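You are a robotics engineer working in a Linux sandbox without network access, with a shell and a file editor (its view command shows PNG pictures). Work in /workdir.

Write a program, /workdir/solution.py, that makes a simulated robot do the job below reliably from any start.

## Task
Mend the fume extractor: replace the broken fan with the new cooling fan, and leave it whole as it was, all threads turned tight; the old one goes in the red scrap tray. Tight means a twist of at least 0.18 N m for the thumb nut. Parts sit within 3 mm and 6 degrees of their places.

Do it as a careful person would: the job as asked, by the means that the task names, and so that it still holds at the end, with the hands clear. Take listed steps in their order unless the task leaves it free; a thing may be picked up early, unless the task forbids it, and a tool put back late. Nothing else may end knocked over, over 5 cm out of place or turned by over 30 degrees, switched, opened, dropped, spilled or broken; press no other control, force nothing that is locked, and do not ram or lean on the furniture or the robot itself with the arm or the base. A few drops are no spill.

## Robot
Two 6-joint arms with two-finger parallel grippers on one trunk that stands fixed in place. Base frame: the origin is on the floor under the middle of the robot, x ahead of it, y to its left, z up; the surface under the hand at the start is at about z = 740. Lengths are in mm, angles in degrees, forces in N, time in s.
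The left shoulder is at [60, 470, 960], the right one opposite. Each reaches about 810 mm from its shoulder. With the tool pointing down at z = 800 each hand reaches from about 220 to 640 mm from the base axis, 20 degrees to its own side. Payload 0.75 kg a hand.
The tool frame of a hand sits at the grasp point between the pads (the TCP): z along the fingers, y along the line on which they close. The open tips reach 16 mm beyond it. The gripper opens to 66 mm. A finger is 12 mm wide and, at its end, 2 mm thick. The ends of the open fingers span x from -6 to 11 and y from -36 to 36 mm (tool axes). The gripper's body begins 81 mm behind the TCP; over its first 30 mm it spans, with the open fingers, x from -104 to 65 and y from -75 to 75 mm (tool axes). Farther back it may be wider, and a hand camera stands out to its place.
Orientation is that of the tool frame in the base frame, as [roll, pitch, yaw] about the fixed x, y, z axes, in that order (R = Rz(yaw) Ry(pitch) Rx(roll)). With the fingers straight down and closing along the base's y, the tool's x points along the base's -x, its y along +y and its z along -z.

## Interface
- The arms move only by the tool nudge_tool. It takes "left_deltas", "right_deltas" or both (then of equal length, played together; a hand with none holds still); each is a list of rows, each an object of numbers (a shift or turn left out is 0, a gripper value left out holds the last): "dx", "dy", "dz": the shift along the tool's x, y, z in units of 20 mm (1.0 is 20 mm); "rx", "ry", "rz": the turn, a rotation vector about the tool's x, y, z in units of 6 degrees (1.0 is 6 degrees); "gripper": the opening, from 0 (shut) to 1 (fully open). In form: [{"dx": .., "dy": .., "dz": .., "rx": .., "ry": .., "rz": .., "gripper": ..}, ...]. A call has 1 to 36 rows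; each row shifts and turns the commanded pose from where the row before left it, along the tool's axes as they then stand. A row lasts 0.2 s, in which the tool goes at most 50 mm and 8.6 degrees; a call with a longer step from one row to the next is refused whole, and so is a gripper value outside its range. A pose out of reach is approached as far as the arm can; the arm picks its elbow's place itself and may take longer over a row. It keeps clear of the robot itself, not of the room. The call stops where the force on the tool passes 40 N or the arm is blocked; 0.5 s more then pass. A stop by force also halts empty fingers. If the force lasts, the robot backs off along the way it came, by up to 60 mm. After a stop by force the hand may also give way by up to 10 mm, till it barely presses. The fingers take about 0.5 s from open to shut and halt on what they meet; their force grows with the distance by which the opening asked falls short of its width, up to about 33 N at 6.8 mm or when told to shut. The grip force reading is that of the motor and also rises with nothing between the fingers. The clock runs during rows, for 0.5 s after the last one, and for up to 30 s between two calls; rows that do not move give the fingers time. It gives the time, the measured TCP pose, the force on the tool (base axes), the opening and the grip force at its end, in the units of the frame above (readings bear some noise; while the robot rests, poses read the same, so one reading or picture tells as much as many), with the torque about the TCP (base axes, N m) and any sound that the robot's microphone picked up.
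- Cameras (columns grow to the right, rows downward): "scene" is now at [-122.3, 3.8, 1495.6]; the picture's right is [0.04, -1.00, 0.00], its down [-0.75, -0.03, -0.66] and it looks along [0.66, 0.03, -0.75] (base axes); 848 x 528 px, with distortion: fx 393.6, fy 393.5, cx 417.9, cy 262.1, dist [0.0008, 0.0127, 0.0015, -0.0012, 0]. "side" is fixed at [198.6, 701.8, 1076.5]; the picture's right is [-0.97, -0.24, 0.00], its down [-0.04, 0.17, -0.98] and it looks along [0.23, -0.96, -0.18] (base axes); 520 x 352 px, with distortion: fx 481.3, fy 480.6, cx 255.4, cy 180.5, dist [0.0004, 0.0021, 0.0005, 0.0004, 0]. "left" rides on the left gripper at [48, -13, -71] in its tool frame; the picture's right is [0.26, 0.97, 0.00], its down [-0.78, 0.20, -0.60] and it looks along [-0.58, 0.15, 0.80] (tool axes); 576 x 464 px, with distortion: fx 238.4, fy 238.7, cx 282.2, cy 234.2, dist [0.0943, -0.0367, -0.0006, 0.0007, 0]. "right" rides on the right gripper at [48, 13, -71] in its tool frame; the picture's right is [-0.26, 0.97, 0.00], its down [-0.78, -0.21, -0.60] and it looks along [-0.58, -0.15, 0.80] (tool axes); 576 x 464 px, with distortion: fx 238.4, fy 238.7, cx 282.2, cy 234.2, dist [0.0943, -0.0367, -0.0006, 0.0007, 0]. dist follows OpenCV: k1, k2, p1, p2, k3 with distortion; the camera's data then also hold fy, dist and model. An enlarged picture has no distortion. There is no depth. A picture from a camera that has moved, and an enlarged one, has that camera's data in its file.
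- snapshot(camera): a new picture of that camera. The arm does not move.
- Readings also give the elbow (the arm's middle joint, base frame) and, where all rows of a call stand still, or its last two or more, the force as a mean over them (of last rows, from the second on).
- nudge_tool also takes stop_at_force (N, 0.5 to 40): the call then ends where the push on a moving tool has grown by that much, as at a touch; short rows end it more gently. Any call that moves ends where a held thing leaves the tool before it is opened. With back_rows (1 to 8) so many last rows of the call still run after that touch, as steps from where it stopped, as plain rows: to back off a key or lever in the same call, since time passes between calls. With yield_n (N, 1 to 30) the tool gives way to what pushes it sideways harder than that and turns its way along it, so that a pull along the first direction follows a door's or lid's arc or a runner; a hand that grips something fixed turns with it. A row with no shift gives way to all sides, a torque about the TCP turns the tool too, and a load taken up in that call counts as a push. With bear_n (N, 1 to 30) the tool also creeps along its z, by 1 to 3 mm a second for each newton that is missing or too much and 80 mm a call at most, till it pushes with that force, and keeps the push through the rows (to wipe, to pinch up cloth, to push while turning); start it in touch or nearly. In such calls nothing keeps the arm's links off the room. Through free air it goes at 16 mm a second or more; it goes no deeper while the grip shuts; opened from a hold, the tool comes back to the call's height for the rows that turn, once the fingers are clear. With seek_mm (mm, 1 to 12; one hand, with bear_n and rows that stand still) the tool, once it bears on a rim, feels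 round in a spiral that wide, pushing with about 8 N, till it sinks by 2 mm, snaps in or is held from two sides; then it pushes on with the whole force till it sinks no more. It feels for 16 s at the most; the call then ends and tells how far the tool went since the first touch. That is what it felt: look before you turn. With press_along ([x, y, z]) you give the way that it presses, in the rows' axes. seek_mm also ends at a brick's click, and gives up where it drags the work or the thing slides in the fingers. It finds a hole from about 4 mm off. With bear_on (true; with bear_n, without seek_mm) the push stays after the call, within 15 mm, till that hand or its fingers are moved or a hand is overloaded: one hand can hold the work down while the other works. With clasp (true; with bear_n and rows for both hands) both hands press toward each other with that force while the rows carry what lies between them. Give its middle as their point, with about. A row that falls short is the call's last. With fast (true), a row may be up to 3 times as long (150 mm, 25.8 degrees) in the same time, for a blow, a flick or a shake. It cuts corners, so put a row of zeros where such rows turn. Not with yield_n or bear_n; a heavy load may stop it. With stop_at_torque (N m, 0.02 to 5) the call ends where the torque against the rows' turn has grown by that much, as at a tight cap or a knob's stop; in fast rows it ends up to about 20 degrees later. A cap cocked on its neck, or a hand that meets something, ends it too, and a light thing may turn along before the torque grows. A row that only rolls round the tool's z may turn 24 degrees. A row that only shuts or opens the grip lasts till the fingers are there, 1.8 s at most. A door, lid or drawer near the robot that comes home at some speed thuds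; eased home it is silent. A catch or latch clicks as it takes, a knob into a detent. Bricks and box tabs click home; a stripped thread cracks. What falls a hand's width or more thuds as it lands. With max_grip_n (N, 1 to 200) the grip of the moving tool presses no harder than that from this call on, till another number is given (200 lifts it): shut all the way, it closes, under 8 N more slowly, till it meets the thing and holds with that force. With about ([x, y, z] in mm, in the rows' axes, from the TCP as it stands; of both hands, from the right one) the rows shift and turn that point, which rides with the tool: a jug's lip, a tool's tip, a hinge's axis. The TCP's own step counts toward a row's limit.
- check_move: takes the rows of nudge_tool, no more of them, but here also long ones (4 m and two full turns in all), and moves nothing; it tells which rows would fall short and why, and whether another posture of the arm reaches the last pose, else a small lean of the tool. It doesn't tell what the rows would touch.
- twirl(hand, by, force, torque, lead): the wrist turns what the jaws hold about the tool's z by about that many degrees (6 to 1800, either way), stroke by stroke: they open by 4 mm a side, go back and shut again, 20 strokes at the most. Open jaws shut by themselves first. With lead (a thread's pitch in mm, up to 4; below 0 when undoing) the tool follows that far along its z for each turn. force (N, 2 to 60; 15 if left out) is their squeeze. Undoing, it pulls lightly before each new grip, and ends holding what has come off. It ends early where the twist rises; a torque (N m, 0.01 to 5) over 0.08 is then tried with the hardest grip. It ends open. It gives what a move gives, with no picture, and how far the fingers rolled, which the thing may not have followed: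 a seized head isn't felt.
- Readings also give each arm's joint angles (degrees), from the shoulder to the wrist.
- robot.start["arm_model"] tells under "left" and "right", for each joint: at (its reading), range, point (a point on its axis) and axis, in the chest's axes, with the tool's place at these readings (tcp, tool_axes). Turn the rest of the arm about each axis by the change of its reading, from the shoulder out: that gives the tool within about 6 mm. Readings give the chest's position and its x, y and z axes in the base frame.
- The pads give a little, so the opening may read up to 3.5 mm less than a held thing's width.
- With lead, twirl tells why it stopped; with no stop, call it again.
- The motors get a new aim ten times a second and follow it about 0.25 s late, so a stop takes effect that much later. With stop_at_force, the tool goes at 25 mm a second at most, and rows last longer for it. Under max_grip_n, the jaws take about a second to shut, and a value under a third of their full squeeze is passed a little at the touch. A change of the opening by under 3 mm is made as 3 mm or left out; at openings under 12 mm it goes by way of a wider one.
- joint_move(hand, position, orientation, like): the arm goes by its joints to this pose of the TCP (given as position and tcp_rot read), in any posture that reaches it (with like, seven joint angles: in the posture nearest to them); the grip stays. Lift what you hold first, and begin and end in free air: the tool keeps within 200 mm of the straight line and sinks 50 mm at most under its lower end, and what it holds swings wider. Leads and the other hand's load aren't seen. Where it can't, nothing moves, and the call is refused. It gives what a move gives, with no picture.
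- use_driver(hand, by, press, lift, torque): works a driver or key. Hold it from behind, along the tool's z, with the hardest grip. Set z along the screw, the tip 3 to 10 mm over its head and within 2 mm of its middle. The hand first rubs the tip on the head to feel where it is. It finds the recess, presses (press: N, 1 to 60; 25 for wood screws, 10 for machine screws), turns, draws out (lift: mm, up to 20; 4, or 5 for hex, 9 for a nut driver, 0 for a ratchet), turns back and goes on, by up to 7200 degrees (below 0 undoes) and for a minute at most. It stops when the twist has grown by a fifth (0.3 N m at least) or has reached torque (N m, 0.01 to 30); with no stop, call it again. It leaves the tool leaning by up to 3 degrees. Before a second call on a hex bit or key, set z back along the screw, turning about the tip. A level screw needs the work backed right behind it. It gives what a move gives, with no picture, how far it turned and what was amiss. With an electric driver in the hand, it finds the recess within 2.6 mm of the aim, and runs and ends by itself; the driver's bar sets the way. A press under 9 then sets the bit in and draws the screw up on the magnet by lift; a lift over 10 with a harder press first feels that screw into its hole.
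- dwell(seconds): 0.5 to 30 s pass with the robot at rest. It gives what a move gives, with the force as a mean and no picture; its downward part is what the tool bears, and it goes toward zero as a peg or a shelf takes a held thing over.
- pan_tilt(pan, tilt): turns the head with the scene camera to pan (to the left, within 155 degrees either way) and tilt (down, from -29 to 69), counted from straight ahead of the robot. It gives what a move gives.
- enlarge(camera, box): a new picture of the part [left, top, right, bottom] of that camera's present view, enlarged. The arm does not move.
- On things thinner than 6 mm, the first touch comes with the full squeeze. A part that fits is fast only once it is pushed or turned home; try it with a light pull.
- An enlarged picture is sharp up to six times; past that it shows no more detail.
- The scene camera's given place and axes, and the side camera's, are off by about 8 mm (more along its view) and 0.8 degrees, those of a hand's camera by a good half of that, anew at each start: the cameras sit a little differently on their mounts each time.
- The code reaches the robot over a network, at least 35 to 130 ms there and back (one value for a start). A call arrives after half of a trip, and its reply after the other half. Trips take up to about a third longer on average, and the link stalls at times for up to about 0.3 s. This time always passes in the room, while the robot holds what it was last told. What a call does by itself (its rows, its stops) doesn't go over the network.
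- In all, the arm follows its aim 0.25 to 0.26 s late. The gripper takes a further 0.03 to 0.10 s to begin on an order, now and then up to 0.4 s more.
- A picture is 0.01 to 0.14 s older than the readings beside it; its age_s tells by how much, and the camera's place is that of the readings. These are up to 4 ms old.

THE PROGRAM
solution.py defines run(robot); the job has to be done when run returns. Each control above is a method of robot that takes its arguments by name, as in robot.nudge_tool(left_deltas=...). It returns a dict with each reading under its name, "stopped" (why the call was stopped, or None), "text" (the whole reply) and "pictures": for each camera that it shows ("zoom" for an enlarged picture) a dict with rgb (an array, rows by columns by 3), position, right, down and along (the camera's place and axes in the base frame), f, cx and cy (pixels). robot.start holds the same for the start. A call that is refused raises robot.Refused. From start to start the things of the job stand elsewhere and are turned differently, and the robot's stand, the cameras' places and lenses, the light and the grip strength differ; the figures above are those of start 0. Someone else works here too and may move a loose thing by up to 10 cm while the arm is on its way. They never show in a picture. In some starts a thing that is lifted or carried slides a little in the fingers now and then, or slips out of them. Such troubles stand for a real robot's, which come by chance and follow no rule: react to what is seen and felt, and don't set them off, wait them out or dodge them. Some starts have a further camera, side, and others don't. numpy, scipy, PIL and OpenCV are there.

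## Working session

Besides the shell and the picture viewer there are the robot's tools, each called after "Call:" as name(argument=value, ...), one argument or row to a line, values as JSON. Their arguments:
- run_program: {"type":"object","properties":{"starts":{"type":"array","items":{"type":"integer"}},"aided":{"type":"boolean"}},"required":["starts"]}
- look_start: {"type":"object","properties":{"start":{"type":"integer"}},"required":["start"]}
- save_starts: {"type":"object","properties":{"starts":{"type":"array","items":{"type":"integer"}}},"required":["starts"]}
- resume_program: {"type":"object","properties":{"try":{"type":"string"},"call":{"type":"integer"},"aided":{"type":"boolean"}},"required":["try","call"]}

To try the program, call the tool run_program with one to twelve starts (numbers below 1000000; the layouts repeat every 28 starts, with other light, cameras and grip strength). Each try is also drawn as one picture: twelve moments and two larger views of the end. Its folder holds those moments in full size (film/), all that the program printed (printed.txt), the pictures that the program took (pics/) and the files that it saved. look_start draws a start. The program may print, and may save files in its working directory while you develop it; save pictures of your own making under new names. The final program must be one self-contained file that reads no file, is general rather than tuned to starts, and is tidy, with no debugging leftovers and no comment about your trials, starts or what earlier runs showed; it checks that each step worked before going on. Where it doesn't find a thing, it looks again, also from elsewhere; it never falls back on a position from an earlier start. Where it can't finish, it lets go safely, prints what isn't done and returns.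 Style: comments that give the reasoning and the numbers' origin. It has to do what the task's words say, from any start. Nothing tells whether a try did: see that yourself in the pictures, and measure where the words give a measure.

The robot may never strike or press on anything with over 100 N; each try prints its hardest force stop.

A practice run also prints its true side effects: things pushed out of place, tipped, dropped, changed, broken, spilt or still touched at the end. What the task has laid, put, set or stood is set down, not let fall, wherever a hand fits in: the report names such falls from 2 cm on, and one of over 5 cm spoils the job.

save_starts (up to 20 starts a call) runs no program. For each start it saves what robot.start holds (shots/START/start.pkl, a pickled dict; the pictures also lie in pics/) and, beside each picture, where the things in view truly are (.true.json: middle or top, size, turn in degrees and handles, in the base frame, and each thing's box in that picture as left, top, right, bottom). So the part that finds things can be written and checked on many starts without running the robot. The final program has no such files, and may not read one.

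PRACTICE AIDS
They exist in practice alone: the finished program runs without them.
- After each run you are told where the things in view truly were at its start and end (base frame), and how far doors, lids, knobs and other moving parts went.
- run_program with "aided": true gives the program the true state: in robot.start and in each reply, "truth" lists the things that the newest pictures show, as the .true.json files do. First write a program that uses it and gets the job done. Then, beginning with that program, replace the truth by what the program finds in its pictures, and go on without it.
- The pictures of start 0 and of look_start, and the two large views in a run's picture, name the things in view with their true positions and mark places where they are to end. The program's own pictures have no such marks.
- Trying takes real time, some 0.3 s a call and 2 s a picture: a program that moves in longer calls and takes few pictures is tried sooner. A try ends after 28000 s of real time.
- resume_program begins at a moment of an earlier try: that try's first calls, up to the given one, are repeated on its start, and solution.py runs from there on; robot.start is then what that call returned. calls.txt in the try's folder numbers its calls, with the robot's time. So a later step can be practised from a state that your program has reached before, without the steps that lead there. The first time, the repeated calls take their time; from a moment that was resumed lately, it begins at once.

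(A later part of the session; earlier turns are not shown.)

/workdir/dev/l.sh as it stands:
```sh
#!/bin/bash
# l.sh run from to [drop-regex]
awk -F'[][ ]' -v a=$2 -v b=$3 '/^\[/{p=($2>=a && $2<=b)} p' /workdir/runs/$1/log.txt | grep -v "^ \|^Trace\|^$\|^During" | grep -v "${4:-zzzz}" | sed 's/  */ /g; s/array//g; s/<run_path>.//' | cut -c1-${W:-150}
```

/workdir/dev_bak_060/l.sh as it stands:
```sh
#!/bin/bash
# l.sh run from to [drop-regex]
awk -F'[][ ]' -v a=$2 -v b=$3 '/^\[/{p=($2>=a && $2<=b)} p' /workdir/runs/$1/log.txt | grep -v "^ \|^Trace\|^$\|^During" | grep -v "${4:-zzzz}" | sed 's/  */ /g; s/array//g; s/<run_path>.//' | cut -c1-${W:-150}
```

```bash
cd /workdir/dev; cat p6_bench.py
```

```text
# ----------------------------------------------------------------------------------------------
# What stands where
# ----------------------------------------------------------------------------------------------

# Colours as bounds on three logarithms, each against the grey board in the same picture:
# brightness, red over green, and green over blue.
BLUES = ((-9, -9, -9), (0.3, -0.06, -0.1))
REDS = ((-9, 0.5, -0.3), (9, 9, 0.3))
ORANGES = ((-9, 0.35, 0.25), (9, 9, 9))
YELLOWS = ((-9, 0.0, 0.28), (9, 0.35, 9))
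BLACKS = ((-9, -0.12, -0.1), (-0.4, 0.12, 0.1))
GREYS = ((-0.8, -0.15, -0.15), (0.2, 0.15, 0.15))  # the bare board, shadows included
GOOD_FIT = 0.55  # the share of edges that match is over 0.7 for a true fit, and under 0.45 by chance


class Thing:
    """A rigid thing. It lies loose, sits on another one, or is held: `local` is its pose on its host."""

    def __init__(self, name, shape, colour, period, plain=None, tumbled=None, level=DECK_Z):
        self.name, self.own, self.plain, self.tumbled, self.colour = name, shape, plain or shape, tumbled, colour
        self.seat = shift(z=level)  # where the cover, or a layer of it, belongs on the extractor
        self.period = period  # it looks the same when turned by so many degrees (0: by any)
        self.half, self.height = shape.tops[:, :2].max(0), shape.tops[:, 2].max()
        self.host, self.local, self.parts = None, None, []
        self.doubt = np.zeros(6)  # how far (three mm, three degrees) it may be from there
        self.missed = 0  # how many times in a row it wasn't seen there
        self.fallen = False  # since it slipped out of a hand, it may lie anyhow and on anything
        self.tip = 0  # about how it then lies: face up, on its side (90) or face down (180)
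        self.fumbled = 0  # how many times a hand failed to move it since

    def pose(self):
        return self.local if self.host is None else self.host.pose() @ self.local

    def put(self, host, local):
        if isinstance(self.host, Thing):
            self.host.parts.remove(self)
        if isinstance(host, Thing):
            host.parts.append(self)
        self.host, self.local = host, local

    def root(self):
        return self.host.root() if isinstance(self.host, Thing) else self

    def shape(self, plain=False, without=None):
        """With all that sits on it. The plain one has no repeating edges that a rough fit could mix up."""
        shape = self.fallen and self.tumbled or (self.plain if plain else self.own)
        for part in self.parts:
            if part is not without:
                shape = shape.joined(part.shape(plain), part.local)
        return shape

    def middle(self):
        return apply(self.pose(), self.height / 2 * UP)

    def top(self):
        """The height of its highest point."""
        tops = self.shape().tops
        return apply(self.pose(), np.vstack([tops, tops * [1, 1, 0]]))[:, 2].max()

    def tipped(self, angle):
        """Its pose on level ground when tipped by so much about y, with its middle over the origin."""
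        middle = np.abs(turn("y", angle)[2, [0, 2]]) @ [self.half[0], self.height / 2]
        return shift(z=middle) @ turn("y", angle) @ shift(z=-self.height / 2)

    def turns(self, pose):
        """All the poses that look like this one."""
        return np.array([pose @ turn("z", a) for a in range(0, 360, self.period or 30)])

    def least_turned(self, pose):
        """Of those, the one nearest to the way it lay before."""
        return pose if self.local is None else min(self.turns(pose), key=lambda other: angle_of(inv(self.local) @ other))


def find_board(view):
    """The board is the 640 x 300 mm patch that isn't green, with green mat around it."""
    cell = 6.0
    x, y = np.meshgrid(np.arange(100, 1000, cell), np.arange(-700, 700, cell))
    points = np.stack([x, y, np.full(x.shape, BOARD_Z)], -1)
    green = np.clip(view.tones(points) @ [-5, 10, -5] - 1, 0, 1) * view.inside(view.project(points))
    u, v = np.meshgrid(*[np.arange(-66, 67) * cell] * 2)
    found = []
    for yaw in range(-180, 0, 3):
        out = (np.abs(apply(turn("z", -yaw), np.stack([u, v, 0 * u], -1))[..., :2]) - BOARD_HALF).max(-1)
        band, edge, inner = (out > 3) & (out < 21), (out < -3) & (out > -21), out < -3
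        pattern = band / band.sum() - edge / edge.sum() - inner / inner.sum()
        scores = cv2.filter2D(green, -1, pattern, borderType=cv2.BORDER_CONSTANT)
        found.append((scores.max(), yaw, points.reshape(-1, 3)[np.argmax(scores)].tolist()))
    _, yaw, middle = max(found)
    return fit_shape(view, BOARD, upright(middle, yaw), [25, 25, 15, 1.5, 1.5, 4], (20, 10, 5, 3))


class Bench:
    """The robot's hands and cameras, and what they have shown of the things."""

    def __init__(self, robot):
        self.link = Link(robot)
        self.left, self.right = self.hands = Hand(self.link, "left"), Hand(self.link, "right")
        self.base = Thing("extractor", BASE, BLUES, 180)
        self.stack = Thing("cover", STACK, BLUES, 180, PLAIN_STACK)
        self.layers = [Thing("grille", make_grille(), BLUES, 180, make_grille(False), level=DECK_Z + 37),
                       Thing("filter", make_filter(), BLACKS, 180, level=DECK_Z + 24),
                       Thing("shroud", make_shroud(), ORANGES, 180)]  # these count only while the cover is apart
        self.nuts = {side: Thing("thumb nut", NUT, YELLOWS, 0, tumbled=TUMBLED_NUT) for side in SIDES}
        self.new_fan = Thing("new fan", WHITE_FAN, BLACKS, 90, tumbled=TUMBLED_FAN)
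        self.old_fan = Thing("broken fan", ANY_FAN, BLACKS, 90, tumbled=TUMBLED_FAN)
        self.kept_fan = Thing("sound fan", WHITE_FAN, BLACKS, 90)
        self.tray = Thing("scrap tray", TRAY, REDS, 180)
        self.things = [self.base, self.tray, self.stack, self.new_fan, self.old_fan, self.kept_fan,
                       *self.nuts.values(), *self.layers]
        self.stack.put(self.base, self.stack.seat)
        for side, nut in self.nuts.items():
            nut.put(self.base, nut_seat(side))
        self.board = None  # its pose
        self.overview = None  # the scene camera's whole picture, with its corrected pose
        self.clutter = np.zeros((0, 3))  # points where something lies that isn't known yet

    def roots(self, without=()):
        """The things whose place is known and that don't sit on another one."""
        return [t for t in self.things if t.local is not None and t.root() is t and t not in without]

    def load(self, hand):
        return next((thing for thing in self.things if thing.host is hand), None)

    def has_loose_load(self, hand):
        """The fingers grip only the lowest of the cover's layers; the others slide off at a tilt of 20 degrees."""
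        load = self.load(hand)
        return load is self.stack or load in self.layers and bool(load.parts)

    def cover(self):
        """Its pieces from the top down. With all layers back on the studs it is one piece again."""
        if all(layer.root() is self.base for layer in self.layers):
            for layer in self.layers:
                layer.put(None, None)
            self.stack.put(self.base, self.stack.seat)
        if self.stack.local is not None:
            return [self.stack]
        return self.layers[1:] if self.layers[0].host is self.layers[1] else self.layers

    def is_another(self, thing, pose):
        """Whether a nut or fan seen here would be one of its like whose place is known."""
        middle = apply(pose, thing.height / 2 * UP)
        return any(norm(t.middle() - middle) < 0.9 * thing.height for t in self.things
                   if t is not thing and t.period == thing.period != 180 and t.local is not None)

    def other(self, hand):
        return self.right if hand is self.left else self.left

    def inset(self, points):
        """How far inside the board's outline the points lie."""
        return (BOARD_HALF - np.abs(apply(inv(self.board), points)[..., :2])).min(-1)

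    def board_points(self, margin, cell):
        x, y = np.meshgrid(*(np.arange(-half - margin, half + margin + 1, cell) for half in BOARD_HALF))
        return apply(self.board, np.stack([x, y, 0 * x], -1))

    def masked(self, view, own_hiders, *subjects):
        """Let the view know of all that may hide the subjects."""
        view.hiders = own_hiders + [(t.shape().grown(2), inv(view.pose) @ t.pose()) for t in self.roots(subjects)]
        return view

    def lay(self, thing, pose, doubt):
        """Note where a loose thing lies. It lies flat on the board, unless it hangs over the edge."""
        flat = self.inset(pose[:3, 3]) > min(30, thing.half.min() + 5) and not thing.fallen
        thing.put(None, levelled(pose, BOARD_Z) if flat else pose)
        thing.doubt = np.array([doubt, doubt, 0, 0, 0, doubt] if flat else [doubt, doubt, 3, 6, 6, doubt], float)

    # -- the scene camera

    def level_scene(self):
        """The board is level and of known height, which corrects the scene camera's given pose."""
        for pan, tilt in ((0, 48), (-15, 55), (15, 40)):
            self.link.call("pan_tilt", pan=pan, tilt=tilt)
            self.overview = self.link.picture("scene")
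            fit = find_board(self.overview)
            if fit.share > GOOD_FIT:
                self.board = fit.pose
                fit = fit_shape(self.scene_view(self.board_points(30, 20)), BOARD, fit.pose, [25, 25, 15, 1.5, 1.5, 4], (5, 3, 2))
                self.board = levelled(fit.pose, BOARD_Z)
                self.overview.pose = self.board @ inv(fit.pose) @ self.overview.pose
                return
        raise Trouble("the parts board was not found")

    def scene_view(self, points):
        """An enlarged picture that holds these points."""
        view = self.link.picture("scene", self.overview.box(points, 4))
        view.pose = self.overview.pose
        return view

    def against_board(self, view, points):
        """Brightness, red over green and green over blue at the points, against the board's grey."""
        spots = self.board_points(-15, 15).reshape(-1, 3)
        spots = spots[view.shows(spots)]
        grey = np.median(view.tones(spots), 0) if len(spots) else np.zeros(3)
        return (view.tones(points) - grey) @ np.transpose([LIGHT, (1, -1, 0), (0, 1, -1)])

    def coloured(self, view, points, bounds):
        colours = self.against_board(view, points)
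        return np.all((colours > bounds[0]) & (colours < bounds[1]), -1)

    def hub_light(self, view, pose):
        """Against the board, a sound fan's white hub is about 0.45 lighter, and the burnt-out one's brown as much darker."""
        return np.median(self.against_board(view, apply(pose, [(5 * x, 5 * y, 18.25) for x, y in SQUARE]))[:, 0])

    def patches(self, view, thing):
        """The middles of up to six patches of the thing's colour on and around the board, the likeliest first."""
        cell = 4.0
        points = self.board_points(100, cell) + 0.7 * thing.shape().tops[:, 2].max() * UP
        mask = self.coloured(view, points, thing.colour) & view.shows(points.reshape(-1, 3)).reshape(points.shape[:2])
        # The heat is high at a patch of the thing's size with little of that colour around it.
        steps = np.arange(-2.4, 2.4, cell / thing.half.max())
        radius = np.hypot(*np.meshgrid(steps, steps))
        disc, ring = radius < 1.2, np.abs(radius - 2) < 0.3
        heat = cv2.filter2D(mask.astype(np.float32), -1, disc / disc.sum() - 1.5 * ring / ring.sum())
        middles = []
        while len(middles) < 6 and heat.max() > 0.05:
            middles.append(points.reshape(-1, 3)[np.argmax(heat)])
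            heat[np.linalg.norm(points - middles[-1], axis=-1) < 1.5 * thing.half.max()] = 0
        return middles

    def search(self, view, thing):
        """The best fit of the thing, lying face up, at the patches of its colour."""
        plain, full, fits = thing.shape(True), thing.shape(), [Fit(None)]
        for middle in self.patches(view, thing):
            if max(fit.share for fit in fits) > 0.8:
                break
            if thing.local is not None and norm(middle - thing.middle()) > 120 + thing.half.max():  # it may be moved by 100 mm
                continue
            tries = [slide_shape(view, plain, upright((*middle[:2], BOARD_Z), yaw), 0.4 * thing.half.max() + 5)
                     for yaw in range(0, thing.period or 1, 10)]
            for guess, _ in sorted(tries, key=lambda found: -found[1])[:3]:
                guess = self.dropped(view, guess)
                fit = sight(view, plain, full, guess, 10, self.freedom(thing, guess), tries=2)
                lies = tilt_of(fit.pose) < 22 and abs(fit.pose[2, 3] - BOARD_Z + 3) < 9 and not self.is_another(thing, fit.pose)
                if lies and (thing.period != 90 or (self.hub_light(view, fit.pose) > -0.15) == (thing.own is WHITE_FAN)):
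                    fits.append(fit)
        return max(fits, key=lambda fit: fit.share)

    def dropped(self, view, pose):
        """The level pose on the board that lies on the same line of sight."""
        middle = view.on_level(view.project(pose[:3, 3]), BOARD_Z)[0]
        return upright(middle, yaw_of(pose))

    def freedom(self, thing, pose):
        """How far a fit may move a thing that lies about here."""
        flat = self.inset(pose[:3, 3]) > 35
        return [15, 15, *((2, 1, 1) if flat else (5, 8, 8)), 10 if thing.period else 0]

    def loose(self):
        return [t for t in self.things if t.host is None and not t.fallen
                and (t.local is not None or t in (self.base, self.tray, self.new_fan))]

    def survey(self, view, things):
        """Find these loose things anew; gives those that this view doesn't show."""
        own_hiders, missing = list(view.hiders), []
        for thing in things:
            fit = Fit(None) if thing.local is None else sight(
                self.masked(view, own_hiders, thing), thing.shape(True), thing.shape(), thing.local, 12,
                self.freedom(thing, thing.local))
            if fit.share > GOOD_FIT:
                self.lay(thing, fit.pose, 1.5)
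            else:
                missing.append(thing)
        for thing in list(missing):
            fit = self.search(self.masked(view, own_hiders, *missing), thing)
            if fit.share > GOOD_FIT:
                self.lay(thing, thing.least_turned(fit.pose), 1.5)
                missing.remove(thing)
        return missing

    # -- the hands' cameras

    def find_load(self, view, hand, load):
        """What is held may have slid between the pads, or swung about the line on which they close."""
        swings = [shift(*PAD) @ turn("y", angle) @ shift(*-PAD) @ load.local for angle in (12, -12, 24, -24, 36, -36)]
        slides = [load.local @ shift(z=-down) for down in np.arange(8, load.shape().tops[:, 2].max() - 4, 8)]
        fit, spread, tries = Fit(None), [3, 3, 3, 4, 4, 4 if load.period else 0], 12
        if not load.period and not load.fallen:
            # One picture tells a nut's distance only to 2 mm. So it adds to the earlier ones, and the rim at the pads counts too.
            view.hiders, spread, tries = [(make_jaws(hand.gap() + 4), inv(hand.mount))], [1, 1, 1, 1.5, 1.5, 0], 2
        for k, guess in enumerate([load.local] + slides + swings):
            if fit.share < 0.65:
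                found = sight(view, load.shape(True), load.shape(), hand.pose() @ guess, 6, spread, tries)
                fit = found if found.share > fit.share + 0.1 * bool(k) else fit
        load.missed = 0 if fit.share > GOOD_FIT else load.missed + 1
        if load.missed:
            raise Trouble(f"the {load.name} doesn't sit in the hand as it did")
        load.local = inv(hand.pose()) @ fit.pose
        if load is self.stack:
            self.check_layers(hand)

    def check_layers(self, hand):
        """Where the cover has slid down in the fingers, they have kept only the layers that their tips are beside."""
        base = self.stack.local @ inv(self.stack.seat)  # the frame of the layers' seats, in the hand
        tips = apply(inv(base), TIP * UP)[2]
        kept = [layer for layer in self.layers if layer.seat[2, 3] + layer.height > tips + 1] or self.layers[:1]
        if kept != self.layers:
            self.drop(self.stack)
            host, local = hand, base
            for layer in kept[::-1]:
                layer.put(host, local @ layer.seat)
                layer.fallen, host, local = False, layer, inv(layer.seat)
            raise Trouble("the cover has come apart in the hand")

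    def look(self, hand, thing=None, without=None, within=18.0, clear=False):
        """Take a picture, and learn from it how the hand holds its load and how it stands to the thing.

        clear: ask for a good view of it, since from afar a few edges may fit at a wrong tilt."""
        view, load = hand.view(), self.load(hand)
        fingers = view.hiders
        if load is not None:
            self.find_load(view, hand, load)
        if thing is not None and thing is not load:
            expected, within = thing.pose(), within + 12 * min(thing.missed, 2)  # it may be the arm that is out
            spread = [10, 10, 10, 6, 6, 6 if thing.period else 0] if thing.period or thing.fallen else [10, 10, 5, 1, 1, 0]
            fit = sight(self.masked(view, fingers, thing), thing.shape(True), thing.shape(False, without), expected, within + 10, spread)
            off = twist(inv(expected) @ fit.pose)
            poor = fit.share < 0.7 or fit.count < 150 if clear else fit.share < GOOD_FIT
            if poor or norm(off[:3]) > within or abs(np.degrees(off[5])) > 12:
                thing.missed += 1
                raise Trouble(f"the {thing.name} is not where it was")
            hand.doubt[6:, 6:] += np.eye(3) * 10 ** 2 * bool(thing.missed)
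            thing.missed = 0
            # A large thing that is mostly hidden tells its height and tilt less well than the arm's readings do.
            glimpse = np.array([0, 0, 10, 5, 5, 0]) * (thing.period == 180 and fit.count < 80)
            self.lay(thing, hand.fix(view, expected, thing.doubt + glimpse, fit), 0.4)
        return view

    def measure(self, view, part, spread, reach=5):
        """Fit one part of the extractor by itself, and note how it sits there."""
        rest = part.host.shape(without=part)
        hiders = view.hiders
        view.hiders = hiders + [(rest.grown(-0.5), inv(view.pose) @ part.host.pose())]
        fit = sight(view, part.shape(True), part.shape(), part.pose(), reach, spread)
        view.hiders = hiders
        part.missed = 0 if fit.share > GOOD_FIT else part.missed + 1
        if part.missed:
            raise Trouble(f"the {part.name} is not where it should be")
        part.local = inv(part.host.pose()) @ fit.pose

    # -- what has fallen

    def fallen(self):
        return [thing for thing in self.things if thing.fallen]

    def drop(self, thing):
        """Note that the thing may now lie anyhow, somewhere about here. The cover's layers are apart then."""
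        pose, pieces = thing.pose(), self.layers if thing is self.stack else [thing, *thing.parts]
        thing.put(None, None)
        for piece in pieces:
            # Sunk into the board till it is seen, it only keeps other things from being laid there.
            piece.put(None, levelled(pose, BOARD_Z - piece.height - 5))
            piece.fallen, piece.tip, piece.missed, piece.fumbled = True, 0, 0, 0

    def see_clutter(self, view):
        """Note where the board should show but doesn't. Strips under 18 mm wide are fringes of known things, or its label."""
        points = self.board_points(-16, 6)
        odd = self.masked(view, []).shows(points.reshape(-1, 3)).reshape(points.shape[:2]) & ~self.coloured(view, points, GREYS)
        self.clutter = points[cv2.morphologyEx(odd.astype(np.uint8), cv2.MORPH_OPEN, np.ones((3, 3)), borderValue=0) > 0]

    def unlike(self, view, thing):
        """Let the view pass over the known things of the same colour."""
        view.hiders = view.hiders + [(t.own.grown(3), inv(view.pose) @ t.pose()) for t in self.things
                                     if t.colour is thing.colour and t.local is not None and not t.fallen]
        return view

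    def recognise(self, view, thing, point):
        """The pose of a fallen thing near the line of sight through this point, or None."""
        plain, full, size = thing.shape(True), thing.shape(), thing.half.max()
        # Coarser steps do for smaller things. A fan's frame, the filter and the grille are alike on both faces.
        step, most = {0: (30, 180), 90: (15, 90), 180: (7.5, 90)}[thing.period]
        ways = [turn("ZYZ", [yaw, tip, spin]) @ shift(z=-thing.height / 2)
                for tip in np.arange(0, most + 1, min(2 * step, 30))
                for yaw in np.arange(0, 360 if tip % 180 else thing.period or 1, step)
                for spin in {0, thing.period / 2 if tip % 180 else 0}]
        is_layer = thing in self.layers
        seats = [self.base.pose() @ fan_seat(side) for side in SIDES if thing.period == 90]
        if is_layer:  # edge on, any straight line would pass for one; and none stands on its end
            ways = [way for way in ways if unit(view.pose[:3, 3] - point) @ way[:3, 2] > 0.4 and abs(way[2, 0]) < 0.75]
            seats = [self.base.pose() @ thing.seat]

        def guesses():
            yield from seats
            tries = [slide_shape(view, plain, shift(*view.on_level(view.project(point), BOARD_Z + z)[0]) @ way, size + 5)
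                     for z in (12, 40, 68, 96, 120) for way in ways]
            yield from (guess for guess, _ in sorted(tries, key=lambda found: -found[1])[:24])
        best, pose = 0.65, None
        for guess in guesses():
            fit = sight(view, plain, full, guess, 10, [15, 15, 15, 15, 15, 15 if thing.period else 0], tries=2)
            # With so much freedom a few edges always fit, so those out of sight count as missing, up to a large number.
            eye = apply(inv(fit.pose), view.pose[:3, 3])
            edges = np.sum(~full.hides(eye, full.edges_from(eye)[:, :3], -0.35))
            share = min(fit.share, fit.count / (0.6 * len(full.edges) if is_layer else max(edges, 50)))
            height = apply(fit.pose, thing.height / 2 * UP)[2] - BOARD_Z
            if share > best and -12 < height < 150 and not self.is_another(thing, fit.pose):
                best, pose = share, fit.pose
            if seats and best > 0.85:
                break
        return None if pose is None else self.facing(view, thing, pose)

    def facing(self, view, thing, pose):
        """The pose with the right face on top; None if the view is too nearly edge on to tell."""
        slant = unit(view.pose[:3, 3] - apply(pose, thing.height / 2 * UP)) @ pose[:3, 2]
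        if thing.period == 0 and abs(slant) > 0.7 and self.shows_boss(view, pose, NUT_H * (slant > 0)) == (slant > 0):
            pose = sight(view, thing.tumbled, thing.tumbled, pose @ turned_over(NUT_H), 5, [8, 8, 15, 20, 20, 0]).pose
        if thing is self.new_fan:
            pose = pose if slant > 0 else pose @ turned_over(FAN_H)
            hub, corners = (np.median(view.tones(apply(pose, [(a * x, b * y, z) for x, y in SQUARE])) @ LIGHT)
                            for a, b, z in ((4, 4, 19), (22.5, 14, FAN_H)))
            pose = pose if hub > corners + 0.4 else pose @ turned_over(FAN_H)  # from below, the hub is as dark as the frame
        return pose if abs(slant) > 0.18 else None

    def shows_boss(self, view, pose, z):
        """Along a nut's axis both faces have one outline, but a dark ring round the boss dips by 0.15 or more."""
        angles, radii = np.meshgrid(np.radians(np.arange(0, 360, 15)), np.arange(4.8, 10, 0.25))
        light = view.tones(apply(pose, np.stack([radii * np.cos(angles), radii * np.sin(angles), 0 * radii + z], -1))) @ LIGHT
        beside = np.minimum(np.maximum.accumulate(light), np.maximum.accumulate(light[::-1])[::-1])
        return np.median((beside - light).max(0)) > 0.07

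    def spot(self, hand, place, things):
        """Look for these fallen things with the hand's camera, first near this place; gives those that it shows."""
        with contextlib.suppress(Trouble):  # the extractor corrects the arm's readings, if it is in sight
            self.look(hand, self.base, clear=True)
        seen = []
        for thing in things:
            size, patches = thing.half.max(), self.patches(self.unlike(hand.view(), thing), thing)
            points = sorted(patches, key=lambda patch: norm(patch - place))[:2]
            for point in points + [place] * all(norm(point - place) > size for point in points):
                corners = point + (size + 35) * np.array(list(itertools.product(SIDES, repeat=3)))
                pose = self.recognise(hand.close_view(corners), thing, point)
                if pose is not None:
                    self.note_fallen(thing, pose)
                    seen.append(thing)
                    break
        return seen

    def note_fallen(self, thing, pose):
        """For a thing on its side, note of the poses that look alike the one that `Thing.tipped` would give."""
        thing.tip = 90 * round(np.degrees(np.arccos(np.clip(pose[2, 2], -1, 1))) / 90)
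        downhill = np.degrees(np.arctan2(-pose[2, 1], -pose[2, 0]))
        pose = pose @ turn("z", downhill - wrap(downhill, thing.period or 1))
        self.lay(thing, pose if thing.tip == 90 else thing.least_turned(pose), 3)
```

```bash
cd /workdir/dev; cat p4_shapes.py; cat lib.py
```

```text
# ----------------------------------------------------------------------------------------------
# The things. Sizes were measured in close pictures. Each frame has its origin under the middle
# of the thing, z up, and x along its length.
# ----------------------------------------------------------------------------------------------

BOARD_Z = 748.0  # the bench at 740 and the 8 mm parts board on it
DECK_Z = 40.0  # top of the extractor's base, where the fans and the shroud stand
STACK_H = 47.0  # shroud 24, filter 13, grille 10
STUD_X, STUD_TOP = 65.0, 99.0
FAN_X, FAN_H = 25.5, 20.0
SIDES = (-1, 1)
SQUARE = ((1, 1), (-1, 1), (-1, -1), (1, -1))
NUT_H, NUT_R = 14.0, 12.5
TRAY_FLOOR = 4.0
BOARD_HALF = np.array([320.0, 150.0])
TIP = 16.0  # the fingertips reach this far beyond the TCP
PAD = np.array([2.5, 0.0, 9.0])  # the middle of the patch where a finger touches, in the tool frame


def make_base():
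    shape = Shape()
    # a 180 x 84 mm box with edges rounded to 4 mm
    for z in (36.0, 5.0):
        for s in (-1, 1):
            shape.rod((-86, 38 * s, z), (86, 38 * s, z), 4, BLUE, 4, 0.15 if z > 20 else 0.7)
            shape.rod((86 * s, -38, z), (86 * s, 38, z), 4, BLUE, 4, 0.15 if z > 20 else 0.7)
    corners = [(86 * sx, 38 * sy, z) for sx in (-1, 1) for sy in (-1, 1) for z in (5.0, 36.0)]
    for low, high in zip(corners[::2], corners[1::2]):
        shape.rod(low, high, 4, BLUE, 4, 0.15)
    shape.block(90, 42, 4, 0, DECK_Z)
    ways = unit([w for w in np.ndindex(3, 3, 3) if w != (1, 1, 1)] - np.ones(3))
    shape.blocks[0] = np.c_[ways, np.max(ways @ np.transpose(corners), 1) + 3.9]
    for side in SIDES:
        shape.circle(21.5, DECK_Z, DULL, centre=(side * FAN_X, 0))  # the vent under a fan
        shape.block(3, 3, 3, DECK_Z, STUD_TOP, centre=(side * STUD_X, 0))
    return shape


def make_layer(height, contrast, side="top"):
    """What shroud, filter and grille have in common: the outline, and the holes for the studs."""
    shape = Shape()
    shape.ring(76, 29, 5.7, height, contrast, side, slack=0.15)
    for s in SIDES:
        shape.circle(3.35, height, DARK, centre=(s * STUD_X, 0), step=1.8)
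    shape.block(76, 29, 5.7, 0, height)
    return shape


def make_shroud():
    shape = make_layer(24, WARM, "rim")
    shape.ring(76, 29, 5.7, 0, WARM, "above", slack=0.15)
    for side in SIDES:
        shape.circle(22.25, 24, DARK, centre=(side * FAN_X, 0))
    return shape


def make_filter():
    shape = make_layer(13, LIGHT)
    shape.ring(53.6, 24.7, 1.5, 13, DARK, slack=0.2)
    return shape


def make_grille(slots=True):
    shape = make_layer(10, BLUE, "rim")
    shape.ring(76, 29, 5.7, 0, BLUE, "above", slack=0.15)
    add_slots(shape, 10, slots)
    return shape


def add_slots(shape, z, wanted):
    for k in range(12 if wanted else 0):
        shape.ring(2.87, 22.76, 2.87, z, DARK, centre=((k - 5.5) * 8.594, 0), step=6)


def make_stack(slots=True):
    """Shroud, filter and grille, one on the other."""
    shape = Shape()
    shape.ring(76, 29, 5.7, 0, WARM, "above", slack=0.15)
    shape.ring(76, 29, 5.7, 24, WARM, "below")
    shape.ring(76, 29, 5.7, 37, BLUE, "above")
    shape.ring(76, 29, 5.7, STACK_H, BLUE, slack=0.15)
    add_slots(shape, STACK_H, slots)
    shape.block(76, 29, 5.7, 0, STACK_H)
    return shape


def make_nut():
    shape = Shape()
    shape.circle(NUT_R, NUT_H, YELLOW, step=2)
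    shape.circle(3.3, NUT_H, DARK, step=1.3)
    shape.rod((0, 0, 4), (0, 0, NUT_H), NUT_R, YELLOW, 2, 0.25)
    shape.block(NUT_R - 0.2, NUT_R - 0.2, NUT_R - 0.2, 3, NUT_H)
    return shape


def make_tumbled_nut():
    """As it looks from any side: a 10 mm disc, with a 4 mm boss under it. The lower half is drawn upside down."""
    upper, lower = Shape(), Shape()
    for half, foot in ((upper, 4), (lower, 0)):
        half.circle(NUT_R, foot + 10, YELLOW, "rim", step=2)
        half.circle(NUT_R, foot, YELLOW, "foot", step=2, slack=0.25)
        half.circle(3.3, NUT_H, DARK, step=1.0)
    upper.rod((0, 0, 4), (0, 0, NUT_H), NUT_R, YELLOW, 2, 0.25)
    upper.block(NUT_R - 0.2, NUT_R - 0.2, NUT_R - 0.2, 4, NUT_H)
    lower.block(6.8, 6.8, 6.8, 10, NUT_H)
    return upper.joined(lower, turned_over(NUT_H))


def make_tumbled_fan():
    """Its frame alone, which is alike on both faces, and dark even against the red tray."""
    half, dim = Shape(), (-0.55, 0.0, -0.45)
    half.ring(25, 25, 3.5, FAN_H, dim, "rim", step=3, slack=0.2)
    half.ring(25, 25, 3.5, 0, dim, "foot", step=3, slack=0.3)
    half.circle(23.05, FAN_H, DARK, step=5)
    for sx, sy in SQUARE:
        half.circle(2.0, FAN_H, DARK, centre=(20 * sx, 20 * sy), step=1.2)
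        half.rod((21.5 * sx, 21.5 * sy, FAN_H / 2), (21.5 * sx, 21.5 * sy, FAN_H - 1), 3.5, dim)
    half.block(25, 25, 3.5, 0, FAN_H)
    return half.joined(half, turned_over(FAN_H))


def make_fan(white=True):
    shape = Shape()
    shape.ring(25, 25, 3.5, FAN_H, DULL, "rim", step=3)
    shape.ring(25, 25, 3.5, FAN_H, DARK, "below", step=3)
    shape.ring(25, 25, 3.5, 0, DARK, "above", step=3, slack=0.3)
    shape.circle(23.05, FAN_H, DARK, step=3)
    for sx, sy in SQUARE:
        shape.circle(2.0, FAN_H, DARK, centre=(20 * sx, 20 * sy), step=1.2)
        shape.rod((21.5 * sx, 21.5 * sy, 1), (21.5 * sx, 21.5 * sy, FAN_H - 1), 3.5, DULL)
    if white:
        shape.circle(10.25, 18.25, LIGHT, slack=0.2)
    shape.block(25, 25, 3.5, 0, 18.25)
    return shape


def make_tray():
    shape = Shape()
    shape.ring(55, 50, 9, 30, RED, "lip", step=5, slack=0.6)
    shape.ring(54, 49, 9, 0, RED, "above", step=5, slack=1.2)
    for sx, sy in SQUARE:
        shape.rod((46 * sx, 41 * sy, 3), (46 * sx, 41 * sy, 27), 8.7, RED, 5, 1.0)
    shape.block(54, 49, 9, 0, TRAY_FLOOR)
    for s in SIDES:
        shape.block(2, 47, 2, 0, 29.5, centre=(52.5 * s, 0))
        shape.block(52, 2, 2, 0, 29.5, centre=(0, 47.5 * s))
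    return shape


def make_board():
    """The parts board, which is less green than the mat; its frame lies in its top face."""
    shape = Shape()
    shape.ring(*BOARD_HALF, 12, 0, RED, "rim", step=12, slack=0.3)
    shape.ring(*BOARD_HALF, 12, -8, RED, "above", step=12, slack=0.5)
    return shape


def make_fingers(gap):
    """The outline of both fingers as their own camera sees it, in the tool frame."""
    shape = Shape()
    for s in (-1, 1):
        def at(x, y, z):
            return np.array([x, s * (gap / 2 + y), z])
        face = (48, 0, -71)
        shape.line(at(7.9, 3.0, 14), at(12.75, 13.3, -10), (0, -s, 0), face, DARK, 2, 0.05)
        shape.line(at(6.0, -0.08, TIP), at(-0.8, -0.08, TIP), (0, s, -1), face, DARK, 0.6, 0.05)
        shape.line(at(-3.0, 0.12, 14), at(-13.05, 2.86, -14), (1, s, 0), face, DARK, 2, 0.05)
    return shape


def make_jaws(gap):
    """Blocks a little larger than the fingers."""
    shape = Shape()
    for s in SIDES:
        rims = ((TIP + 0.7, -3, 8.3, -0.7, 3), (-14, -14.5, 15, 2, 16.5), (-32, -21, 20, 3.5, 25))
        shape.hull([(x, s * (gap / 2 + y), z) for z, *xy in rims for x in xy[:2] for y in xy[2:]])
        shape.hull([(x, s * (gap / 2 + y), z) for x in (-25, 27) for y in (2, 32) for z in (-32, -81)])
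    return shape


def make_gripper():
    """The gripper's body as the robot's data give it, and a housing round its camera."""
    shape = Shape()
    shape.hull([(x, y, z) for x in (-104, 65) for y in (-75, 75) for z in (-81, -230)])
    shape.hull([(x, y, z) for x in (25, 75) for y in (-35, 35) for z in (-52, -110)])
    return shape


def turned_over(height):
    return shift(z=height) @ turn("x", 180)


def nut_seat(side, lift=0.0):
    return shift(side * STUD_X, 0, DECK_Z + STACK_H + lift)


def fan_seat(side, lift=0.0):
    return shift(side * FAN_X, 0, DECK_Z + lift)


BASE, STACK, PLAIN_STACK, NUT = make_base(), make_stack(), make_stack(False), make_nut()
WHITE_FAN, ANY_FAN, TRAY, BOARD, GRIPPER = make_fan(), make_fan(False), make_tray(), make_board(), make_gripper()
TUMBLED_NUT, TUMBLED_FAN = make_tumbled_nut(), make_tumbled_fan()
import glob,pickle,sys,json
from scipy.spatial import ConvexHull
for f in sorted(glob.glob('/workdir/dev/p[0-9]_*.py')): exec(compile(open(f).read(),f,'exec'))
np.set_printoptions(precision=2, suppress=True, linewidth=200)
sys.path.insert(0,'/workdir/dev')
from mont import mont
def ld(f): return pickle.load(open(glob.glob(f)[0],'rb'))
def draw(view, items, zoom=1, crop=True):
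    im=cv2.resize(view.rgb[:,:,::-1],None,fx=zoom,fy=zoom,interpolation=cv2.INTER_CUBIC).copy()
    allp=[]
    for shape,pose in items:
        pts,pix,nrm,con,sl=visible_edges(view,shape,inv(view.pose)@pose)
        if len(pts)==0: continue
        off,st=edge_candidates(view,pix,nrm,con,3)
        ok=np.any((st>0)&(np.abs(off)<3*np.hypot(.35,sl*view.f[0]/np.median(pts[:,2]))[:,None]),1)
        for p,o in zip(pix,ok):
            q=((p+.5)*zoom-.5)
            cv2.circle(im,tuple(np.round(q*16).astype(int)),20,(0,255,0) if o else (255,0,255),-1,cv2.LINE_AA,4)
        allp.append(pix*zoom)
    if crop and allp:
        p=np.vstack(allp); a=np.maximum(p.min(0)-30,0).astype(int); b=(p.max(0)+30).astype(int)
        im=im[a[1]:b[1],a[0]:b[0]]
    return im
def rectify(view, pose, z, hx, hy, s=6):
    x,y=np.meshgrid(np.arange(-hx*s,hx*s+1)/s,-np.arange(-hy*s,hy*s+1)/s)
    P=apply(pose,np.stack([x,y,np.full(x.shape,z)],-1))
    im=cv2.remap(view.rgb,view.project(P).astype(np.float32),None,cv2.INTER_CUBIC)[:,:,::-1].copy()
    for k in range(-(hx//10)*10,hx+1,10):
        cv2.line(im,((k+hx)*s,0),((k+hx)*s,8),(0,255,255),1); cv2.putText(im,str(k),((k+hx)*s-8,20),0,.35,(0,255,255),1)
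    for k in range(-(hy//10)*10,hy+1,10):
        cv2.line(im,(0,(hy-k)*s),(8,(hy-k)*s),(0,255,255),1); cv2.putText(im,str(k),(10,(hy-k)*s+4),0,.35,(0,255,255),1)
    return im
def tcp(r,h): return shift(*r[h+'_position'])@turn('xyz',r[h+'_tcp_rot'])
def tw(T): v=twist(T); v[3:]=np.degrees(v[3:]); return v
def lv(f):
    d=ld(f); v=View(d['pic'])
    for blocks,p in d.get('hiders',[]):
        s=Shape(); s.blocks=blocks; v.hiders.append((s,p))
    return v,d
def last(): return sorted(glob.glob('/workdir/runs/*'))[-1]
```

```bash
cd /workdir/dev; grep -n "DONE\|T base" /workdir/runs/070_start303/log.txt | sed 's/  */ /g' | cut -c1-110 | awk -F'[][ ]' '$2<=445' | tail -32;  W=200 ./l.sh 070_start303 225 333 | grep -v "\] [lr] " | cut -c1-150 | head -150
```

```text
12:[13 15] T base[421,7,797]/-77/0 fan[305,-115,758]/70/0 shroud[421,7,800]/-77/0 filter[421,7,818]/-77/0 gril
30:[22 30] DONE extractor[410 12 748 103] scrap[ 489 -279 748 90] cover[410 12 788 103] new[ 292 -110 750 70] 
66:[39 56] T base[389,0,797]/-62/0 fan[304,-115,758]/70/0 shroud[389,0,800]/-62/0 filter[389,0,818]/-62/0 gril
76:[40 59] DONE extractor[378 5 748 118] scrap[ 489 -279 748 90] cover[378 5 788 118] new[ 292 -110 750 70] th
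92:[49 80] T base[388,0,797]/-62/0 fan[305,-115,758]/70/0 shroud[388,0,800]/-62/0 filter[388,0,818]/-62/0 gril
100:[53 89] T base[388,-1,797]/-63/0 shroud[388,-1,800]/-63/0 filter[388,-1,818]/-63/0 grille[388,-1,830]/-63/
130:[67 125] T base[387,-2,797]/-63/0 shroud[387,-2,800]/-63/0 filter[387,-2,818]/-63/0 grille[387,-2,830]/-63
183:[92 181] DONE extractor[376 2 748 116] scrap[ 489 -279 748 90] cover[376 2 788 116] new[ 292 -110 750 70] 
200:[102 205] T base[386,-1,797]/-63/0 shroud[386,-1,800]/-63/0 filter[386,-1,818]/-63/0 grille[386,-1,830]/-6
220:[110 229] T base[386,0,797]/-63/0 shroud[386,0,800]/-63/0 filter[386,0,818]/-63/0 grille[386,0,830]/-63/0 
236:[118 248] T base[385,0,797]/-63/0 nut[356,58,846]/-168/0
251:[125 266] T base[384,5,797]/-63/0 shroud[384,5,800]/-63/0 filter[384,5,818]/-63/0 grille[384,5,830]/-63/0 
289:[143 298] DONE extractor[375 9 748 117] scrap[ 489 -279 748 90] cover[375 9 788 117] new[ 292 -110 750 70]
327:[163 327] DONE extractor[375 9 748 117] scrap[ 489 -279 748 90] cover[475 115 748 119] new[ 292 -110 750 7
331:[167 333] DONE extractor[375 9 748 117] scrap[ 489 -279 748 90] cover[475 115 748 119] new[ 292 -110 750 7
351:[177 348] T base[384,4,797]/-63/0 broken[395,-19,814]/-62/0
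369:[186 363] DONE extractor[375 10 748 117] scrap[ 490 -279 748 89] cover[475 115 748 119] new[ 292 -110 750 
434:[216 398] DONE extractor[375 10 748 117] scrap[ 490 -279 748 89] cover[475 115 748 119] new[387 -13 788 27
491:[248 446] DONE extractor[375 10 748 117] scrap[ 490 -279 748 89] cover[375 10 788 117] new[387 -13 788 27]
564:[285 498] T base[384,5,797]/-62/0 fan[372,27,798]/-62/0 fan[396,-17,798]/28/0 shroud[384,5,800]/-62/0 filt
574:[290 508] T base[383,7,797]/-62/0 fan[372,29,798]/-62/0 fan[395,-15,798]/28/0 shroud[384,6,800]/-62/0 filt
604:[305 541] T base[384,9,797]/-61/0 fan[372,31,798]/-61/0 fan[396,-13,798]/29/0 shroud[384,8,800]/-61/0 filt
637:[333 570] T base[382,11,797]/-61/0 fan[370,33,798]/-61/0 fan[395,-11,798]/29/0 shroud[383,10,800]/-61/0 fi
671:[362 601] T base[383,15,797]/-58/0 fan[370,37,798]/-58/0 fan[396,-6,798]/32/0 shroud[383,15,800]/-58/0 fil
690:[376 616] T base[383,18,797]/-57/0 fan[370,40,798]/-57/0 fan[397,-3,798]/33/0 shroud[383,18,800]/-57/0 fil
694:[378 619] DONE extractor[371 26 748 122] scrap[ 490 -279 748 89] cover[371 26 788 122] new[385 5 788 32] b
[225 414] fit look cover 1.00 348 [-0.1 0.2 -0.1 0. 0. 0. ]
[225 414] err left [ 0.1 0.5 -0.9 -1.8 -2.3 1.8] [-26.4 2.8 -1. ]
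[227 417] lift left
[229 418] fit find_load cover 0.99 344 [ 0.1 -0.4 -0.2 -0.2 0.1 -0.1]
[229 418] load [ 3.5 0.1 20.1] tilt 8
[229 418] T shroud[486,111,774]/-60/0 filter[486,111,792]/-60/0 grille[486,111,804]/-60/0
[234 426] fit watch_cover extractor 0.81 314 [ 0.8 0.6 -1.8 0.2 -0.1 0.2]
[234 426] fit watch_cover cover 0.97 123 [ 1.1 -0.3 1. 0.3 0. 0.2]
[234 426] fit watch_cover extractor 0.77 397 [ 2.9 -1. -1.2 -0.4 0.7 0.3]
[234 426] fit watch_cover cover 0.86 319 [-0.8 -0.2 0.4 -0. -0.1 0.2]
[234 426] rel [ 1.5 -1.5 74.1 -0.2 -0.4 0.3]
[234 426] T shroud[385,6,873]/-62/0 filter[385,6,892]/-62/0 grille[385,6,903]/-62/0
[234 426] land left
[237 429] fit watch_cover extractor 0.81 285 [ 0.7 0.3 -2. 0.1 -0. 0.2]
[237 429] fit watch_cover cover 0.97 119 [ 0.1 0.7 0.9 0.4 0.1 -0.3]
[237 429] fit watch_cover extractor 0.77 364 [ 2.5 -1.3 -1.3 -0.4 0.7 0.2]
[237 429] fit watch_cover cover 0.90 334 [-1.5 0.8 0.4 0. 0.2 -0. ]
[237 429] rel [ 0.2 0.5 62.9 -0.1 -0.2 -0.2]
[237 429] T shroud[384,4,862]/-63/0 filter[384,4,881]/-63/0 grille[384,4,892]/-63/0
[243 434] fit watch_cover extractor 0.82 267 [ 0.8 0.6 -1.6 0.1 -0. 0.2]
[243 434] fit watch_cover cover 0.96 110 [-0. 0.5 0.5 0.5 0. -0.1]
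[243 434] fit watch_cover extractor 0.80 322 [ 2.6 -1.3 -1.4 -0.4 0.7 0.2]
[243 434] fit watch_cover cover 0.91 336 [-2.2 1.2 0.6 0. 0.1 -0.1]
[243 434] rel [-0.6 0.2 55.4 -0.2 0. 0.1]
[243 434] T shroud[384,4,855]/-62/0 filter[384,4,873]/-62/0 grille[384,4,885]/-62/0
[243 434] LANDED cover [-0.6 0.2 -3.6]
[245 441] release left cover extractor
[248 446] DONE extractor[375 10 748 117] scrap[ 490 -279 748 89] cover[375 10 788 117] new[387 -13 788 27] broken[ 491 -279 753 -151] sound[363 32 788
[248 446] CK 9@248
[248 446] STEP 9 screw on the first nut
[248 446] choose thumb nut ('left', 'lean 0', [([316.4, 177.9, 748. , 29.4]), ([345. , 67.4, 835. , -32.6])])
[248 446] grasp left thumb nut
[253 454] fit look thumb nut 0.94 62 [-0.9 0.8 -1. 0.1 0.1 -0. ]
[253 454] err left [ 0.1 0.5 -1. -1.9 -2.3 1.8] [-26.3 3. -0.5]
[253 454] T shroud[384,4,800]/-63/0 filter[384,4,818]/-63/0 grille[384,4,830]/-63/0
[255 456] fit look thumb nut 0.91 60 [-0.1 0.1 -0.1 -0.1 0.2 -0. ]
[255 456] err left [ 0.1 0.5 -1. -1.9 -2.3 1.8] [-26.4 2.9 -0.5]
[257 459] lift left
[259 461] fit find_load thumb nut 0.91 60 [ 0.1 0.6 -0.1 0. 0.3 0.3]
[259 461] load [ 1.7 0. 18.9] tilt 0
[259 461] T nut[327,175,771]/157/0
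[261 465] fit find_load thumb nut 0.91 60 [-0.4 0.2 -0.8 0.5 0.4 -0. ]
[261 465] load [ 2.2 -0. 19.7] tilt 1
[261 465] fit look extractor 0.98 270 [-2.3 1.5 1.7 -0. 0.2 -0.4]
[261 465] err left [ 0. 0.5 -0.8 -1.9 -2.3 2. ] [-26.4 3.4 -1. ]
[261 465] T nut[355,63,909]/95/0
[263 466] fit find_load thumb nut 0.94 62 [-0.2 -0. 0.4 0. -0. 0. ]
[263 466] load [ 2.3 -0.1 19.3] tilt 1
[263 466] fit look extractor 0.94 268 [-0.5 0.1 -0.1 -0.1 0.1 0. ]
[263 466] err left [-0. 0.5 -0.8 -1.9 -2.2 1.9] [-26.3 3.4 -0.9]
[263 466] T nut[355,61,869]/95/1
[263 466] land left
[265 468] fit find_load thumb nut 0.95 63 [-0.2 0.1 0.2 0.5 0.2 0. ]
[265 468] load [ 2.6 -0.1 19.1] tilt 1
[265 468] fit look extractor 0.95 288 [-0.1 0.1 -0.3 -0. -0. 0.1]
[265 468] err left [-0. 0.4 -0.8 -1.9 -2.2 1.9] [-26.2 3.4 -0.8]
[265 468] T nut[355,62,859]/95/1
[273 475] fit find_load thumb nut 0.95 63 [-0.2 0.1 0.2 0.5 0.3 -0. ]
[273 475] load [ 2.8 -0.1 18.9] tilt 2
[273 475] fit look extractor 0.97 307 [-0.1 -0. 0.2 -0. -0. 0.1]
[273 475] err left [-0. 0.5 -0.8 -1.9 -2.3 1.9] [-26.3 3.5 -0.7]
[273 475] T shroud[384,4,800]/-62/0 filter[384,4,818]/-62/0 grille[384,4,830]/-62/0 nut[354,62,848]/94/0
[273 475] LANDED thumb nut [-0.8 0.4 -5.4]
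[274 476] release left thumb nut extractor
[278 484] fit look extractor 0.91 289 [ 0.1 -0. 0.8 0.2 0.8 0. ]
[278 484] err left [ 0.1 0.6 -0.9 -2.1 -2.1 1.9] [-25.8 2.7 0. ]
[278 484] T nut[354,62,848]/95/0
[280 486] fit look extractor 0.93 255 [-0.6 -0.2 0.5 -0.1 0.5 -0. ]
[280 486] err left [ 0.1 0.6 -0.9 -2.1 -1.9 1.9] [-25.6 2.4 0.2]
[280 486] fit measure thumb nut 0.98 65 [ 0.1 0. -0.1 0.2 0.1 -0. ]
[280 486] LIFT 5.8 [0.1 0. ]
[280 486] spin_on left thumb nut
[285 498] fit look extractor 0.94 249 [-0.7 0.2 -0.3 0.2 0.7 0.2]
[285 498] err left [ 0.1 0.6 -0.9 -2.3 -1.6 1.9] [-25.4 2.1 0.6]
[285 498] T base[384,5,797]/-62/0 fan[372,27,798]/-62/0 fan[396,-17,798]/28/0 shroud[384,5,800]/-62/0 filter[384,5,818]/-62/0 grille[384,5,830]/-62/0 
[285 498] fit measure thumb nut 0.92 61 [ 0. -0. -0.4 -0. 0.1 -0. ]
[285 498] LIFT 5.4 [0.1 0. ]
[285 498] spin_on left thumb nut
[290 508] fit look extractor 0.92 244 [ 0.8 -0.3 0.7 -0. 0.7 0.2]
[290 508] err left [ 0.1 0.6 -0.9 -2.3 -1.3 1.9] [-25.3 1.8 0.6]
[290 508] T base[383,7,797]/-62/0 fan[372,29,798]/-62/0 fan[395,-15,798]/28/0 shroud[384,6,800]/-62/0 filter[384,7,818]/-62/0 grille[384,7,830]/-62/0 
[290 508] fit measure thumb nut 0.94 62 [-0.1 0.1 -0.5 0. 0. -0. ]
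[290 508] LIFT 4.8 [0.1 0.1]
[290 508] spin_on left thumb nut
[295 518] fit look extractor 0.91 241 [-1.3 -0. 0.3 0.1 0.9 0.1]
[295 518] err left [ 0.1 0.6 -0.9 -2.4 -1. 1.9] [-25.3 1.6 0.7]
[295 518] T nut[353,64,845]/-77/0
[295 518] fit measure thumb nut 0.95 63 [-0.2 0.1 -0.5 0. -0.1 -0. ]
[295 518] LIFT 4.0 [0.1 0.1]
[295 518] spin_on left thumb nut
[300 530] fit look extractor 0.91 241 [-0.6 0.1 0.2 0.1 0.6 0. ]
[300 530] err left [ 0.1 0.6 -0.9 -2.5 -0.8 1.9] [-25.2 1.5 0.9]
[300 530] T fan[396,-15,798]/28/0 shroud[384,7,800]/-62/0 nut[353,64,844]/-14/0
[300 530] fit measure thumb nut 0.92 61 [-0.2 0. -0.4 -0.1 -0. 0. ]
[300 530] LIFT 3.3 [0.1 0.1]
[300 530] spin_on left thumb nut
[305 541] fit look extractor 0.89 234 [ 0.1 -1. 0.5 0. 0.6 1. ]
[305 541] err left [ 0.1 0.6 -0.9 -2.5 -0.6 1.8] [-25.2 1.4 0.9]
[305 541] T base[384,9,797]/-61/0 fan[372,31,798]/-61/0 fan[396,-13,798]/29/0 shroud[384,8,800]/-61/0 filter[384,8,818]/-61/0 grille[384,9,830]/-61/0 
[305 541] fit measure thumb nut 0.91 60 [-0.8 0.1 0.1 -0.1 0.4 -0.2]
[305 541] LIFT 2.2 [0.1 0.1]
[305 541] tighten left thumb nut
[333 570] fit look extractor 0.90 234 [ 2.2 0.3 0.4 -0. 0.3 0.3]
[333 570] err left [ 0.1 0.6 -1. -2.5 -0.5 1.8] [-25.1 1.2 0.8]
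[333 570] T base[382,11,797]/-61/0 fan[370,33,798]/-61/0 fan[395,-11,798]/29/0 shroud[383,10,800]/-61/0 filter[383,11,818]/-61/0 grille[383,11,830]/-6
[333 570] fit measure thumb nut 0.89 59 [-0.3 -0. -0.2 -0.4 -0. -0.1]
[333 570] LIFT 1.6 [0.1 0. ]
[333 570] tighten left thumb nut
```

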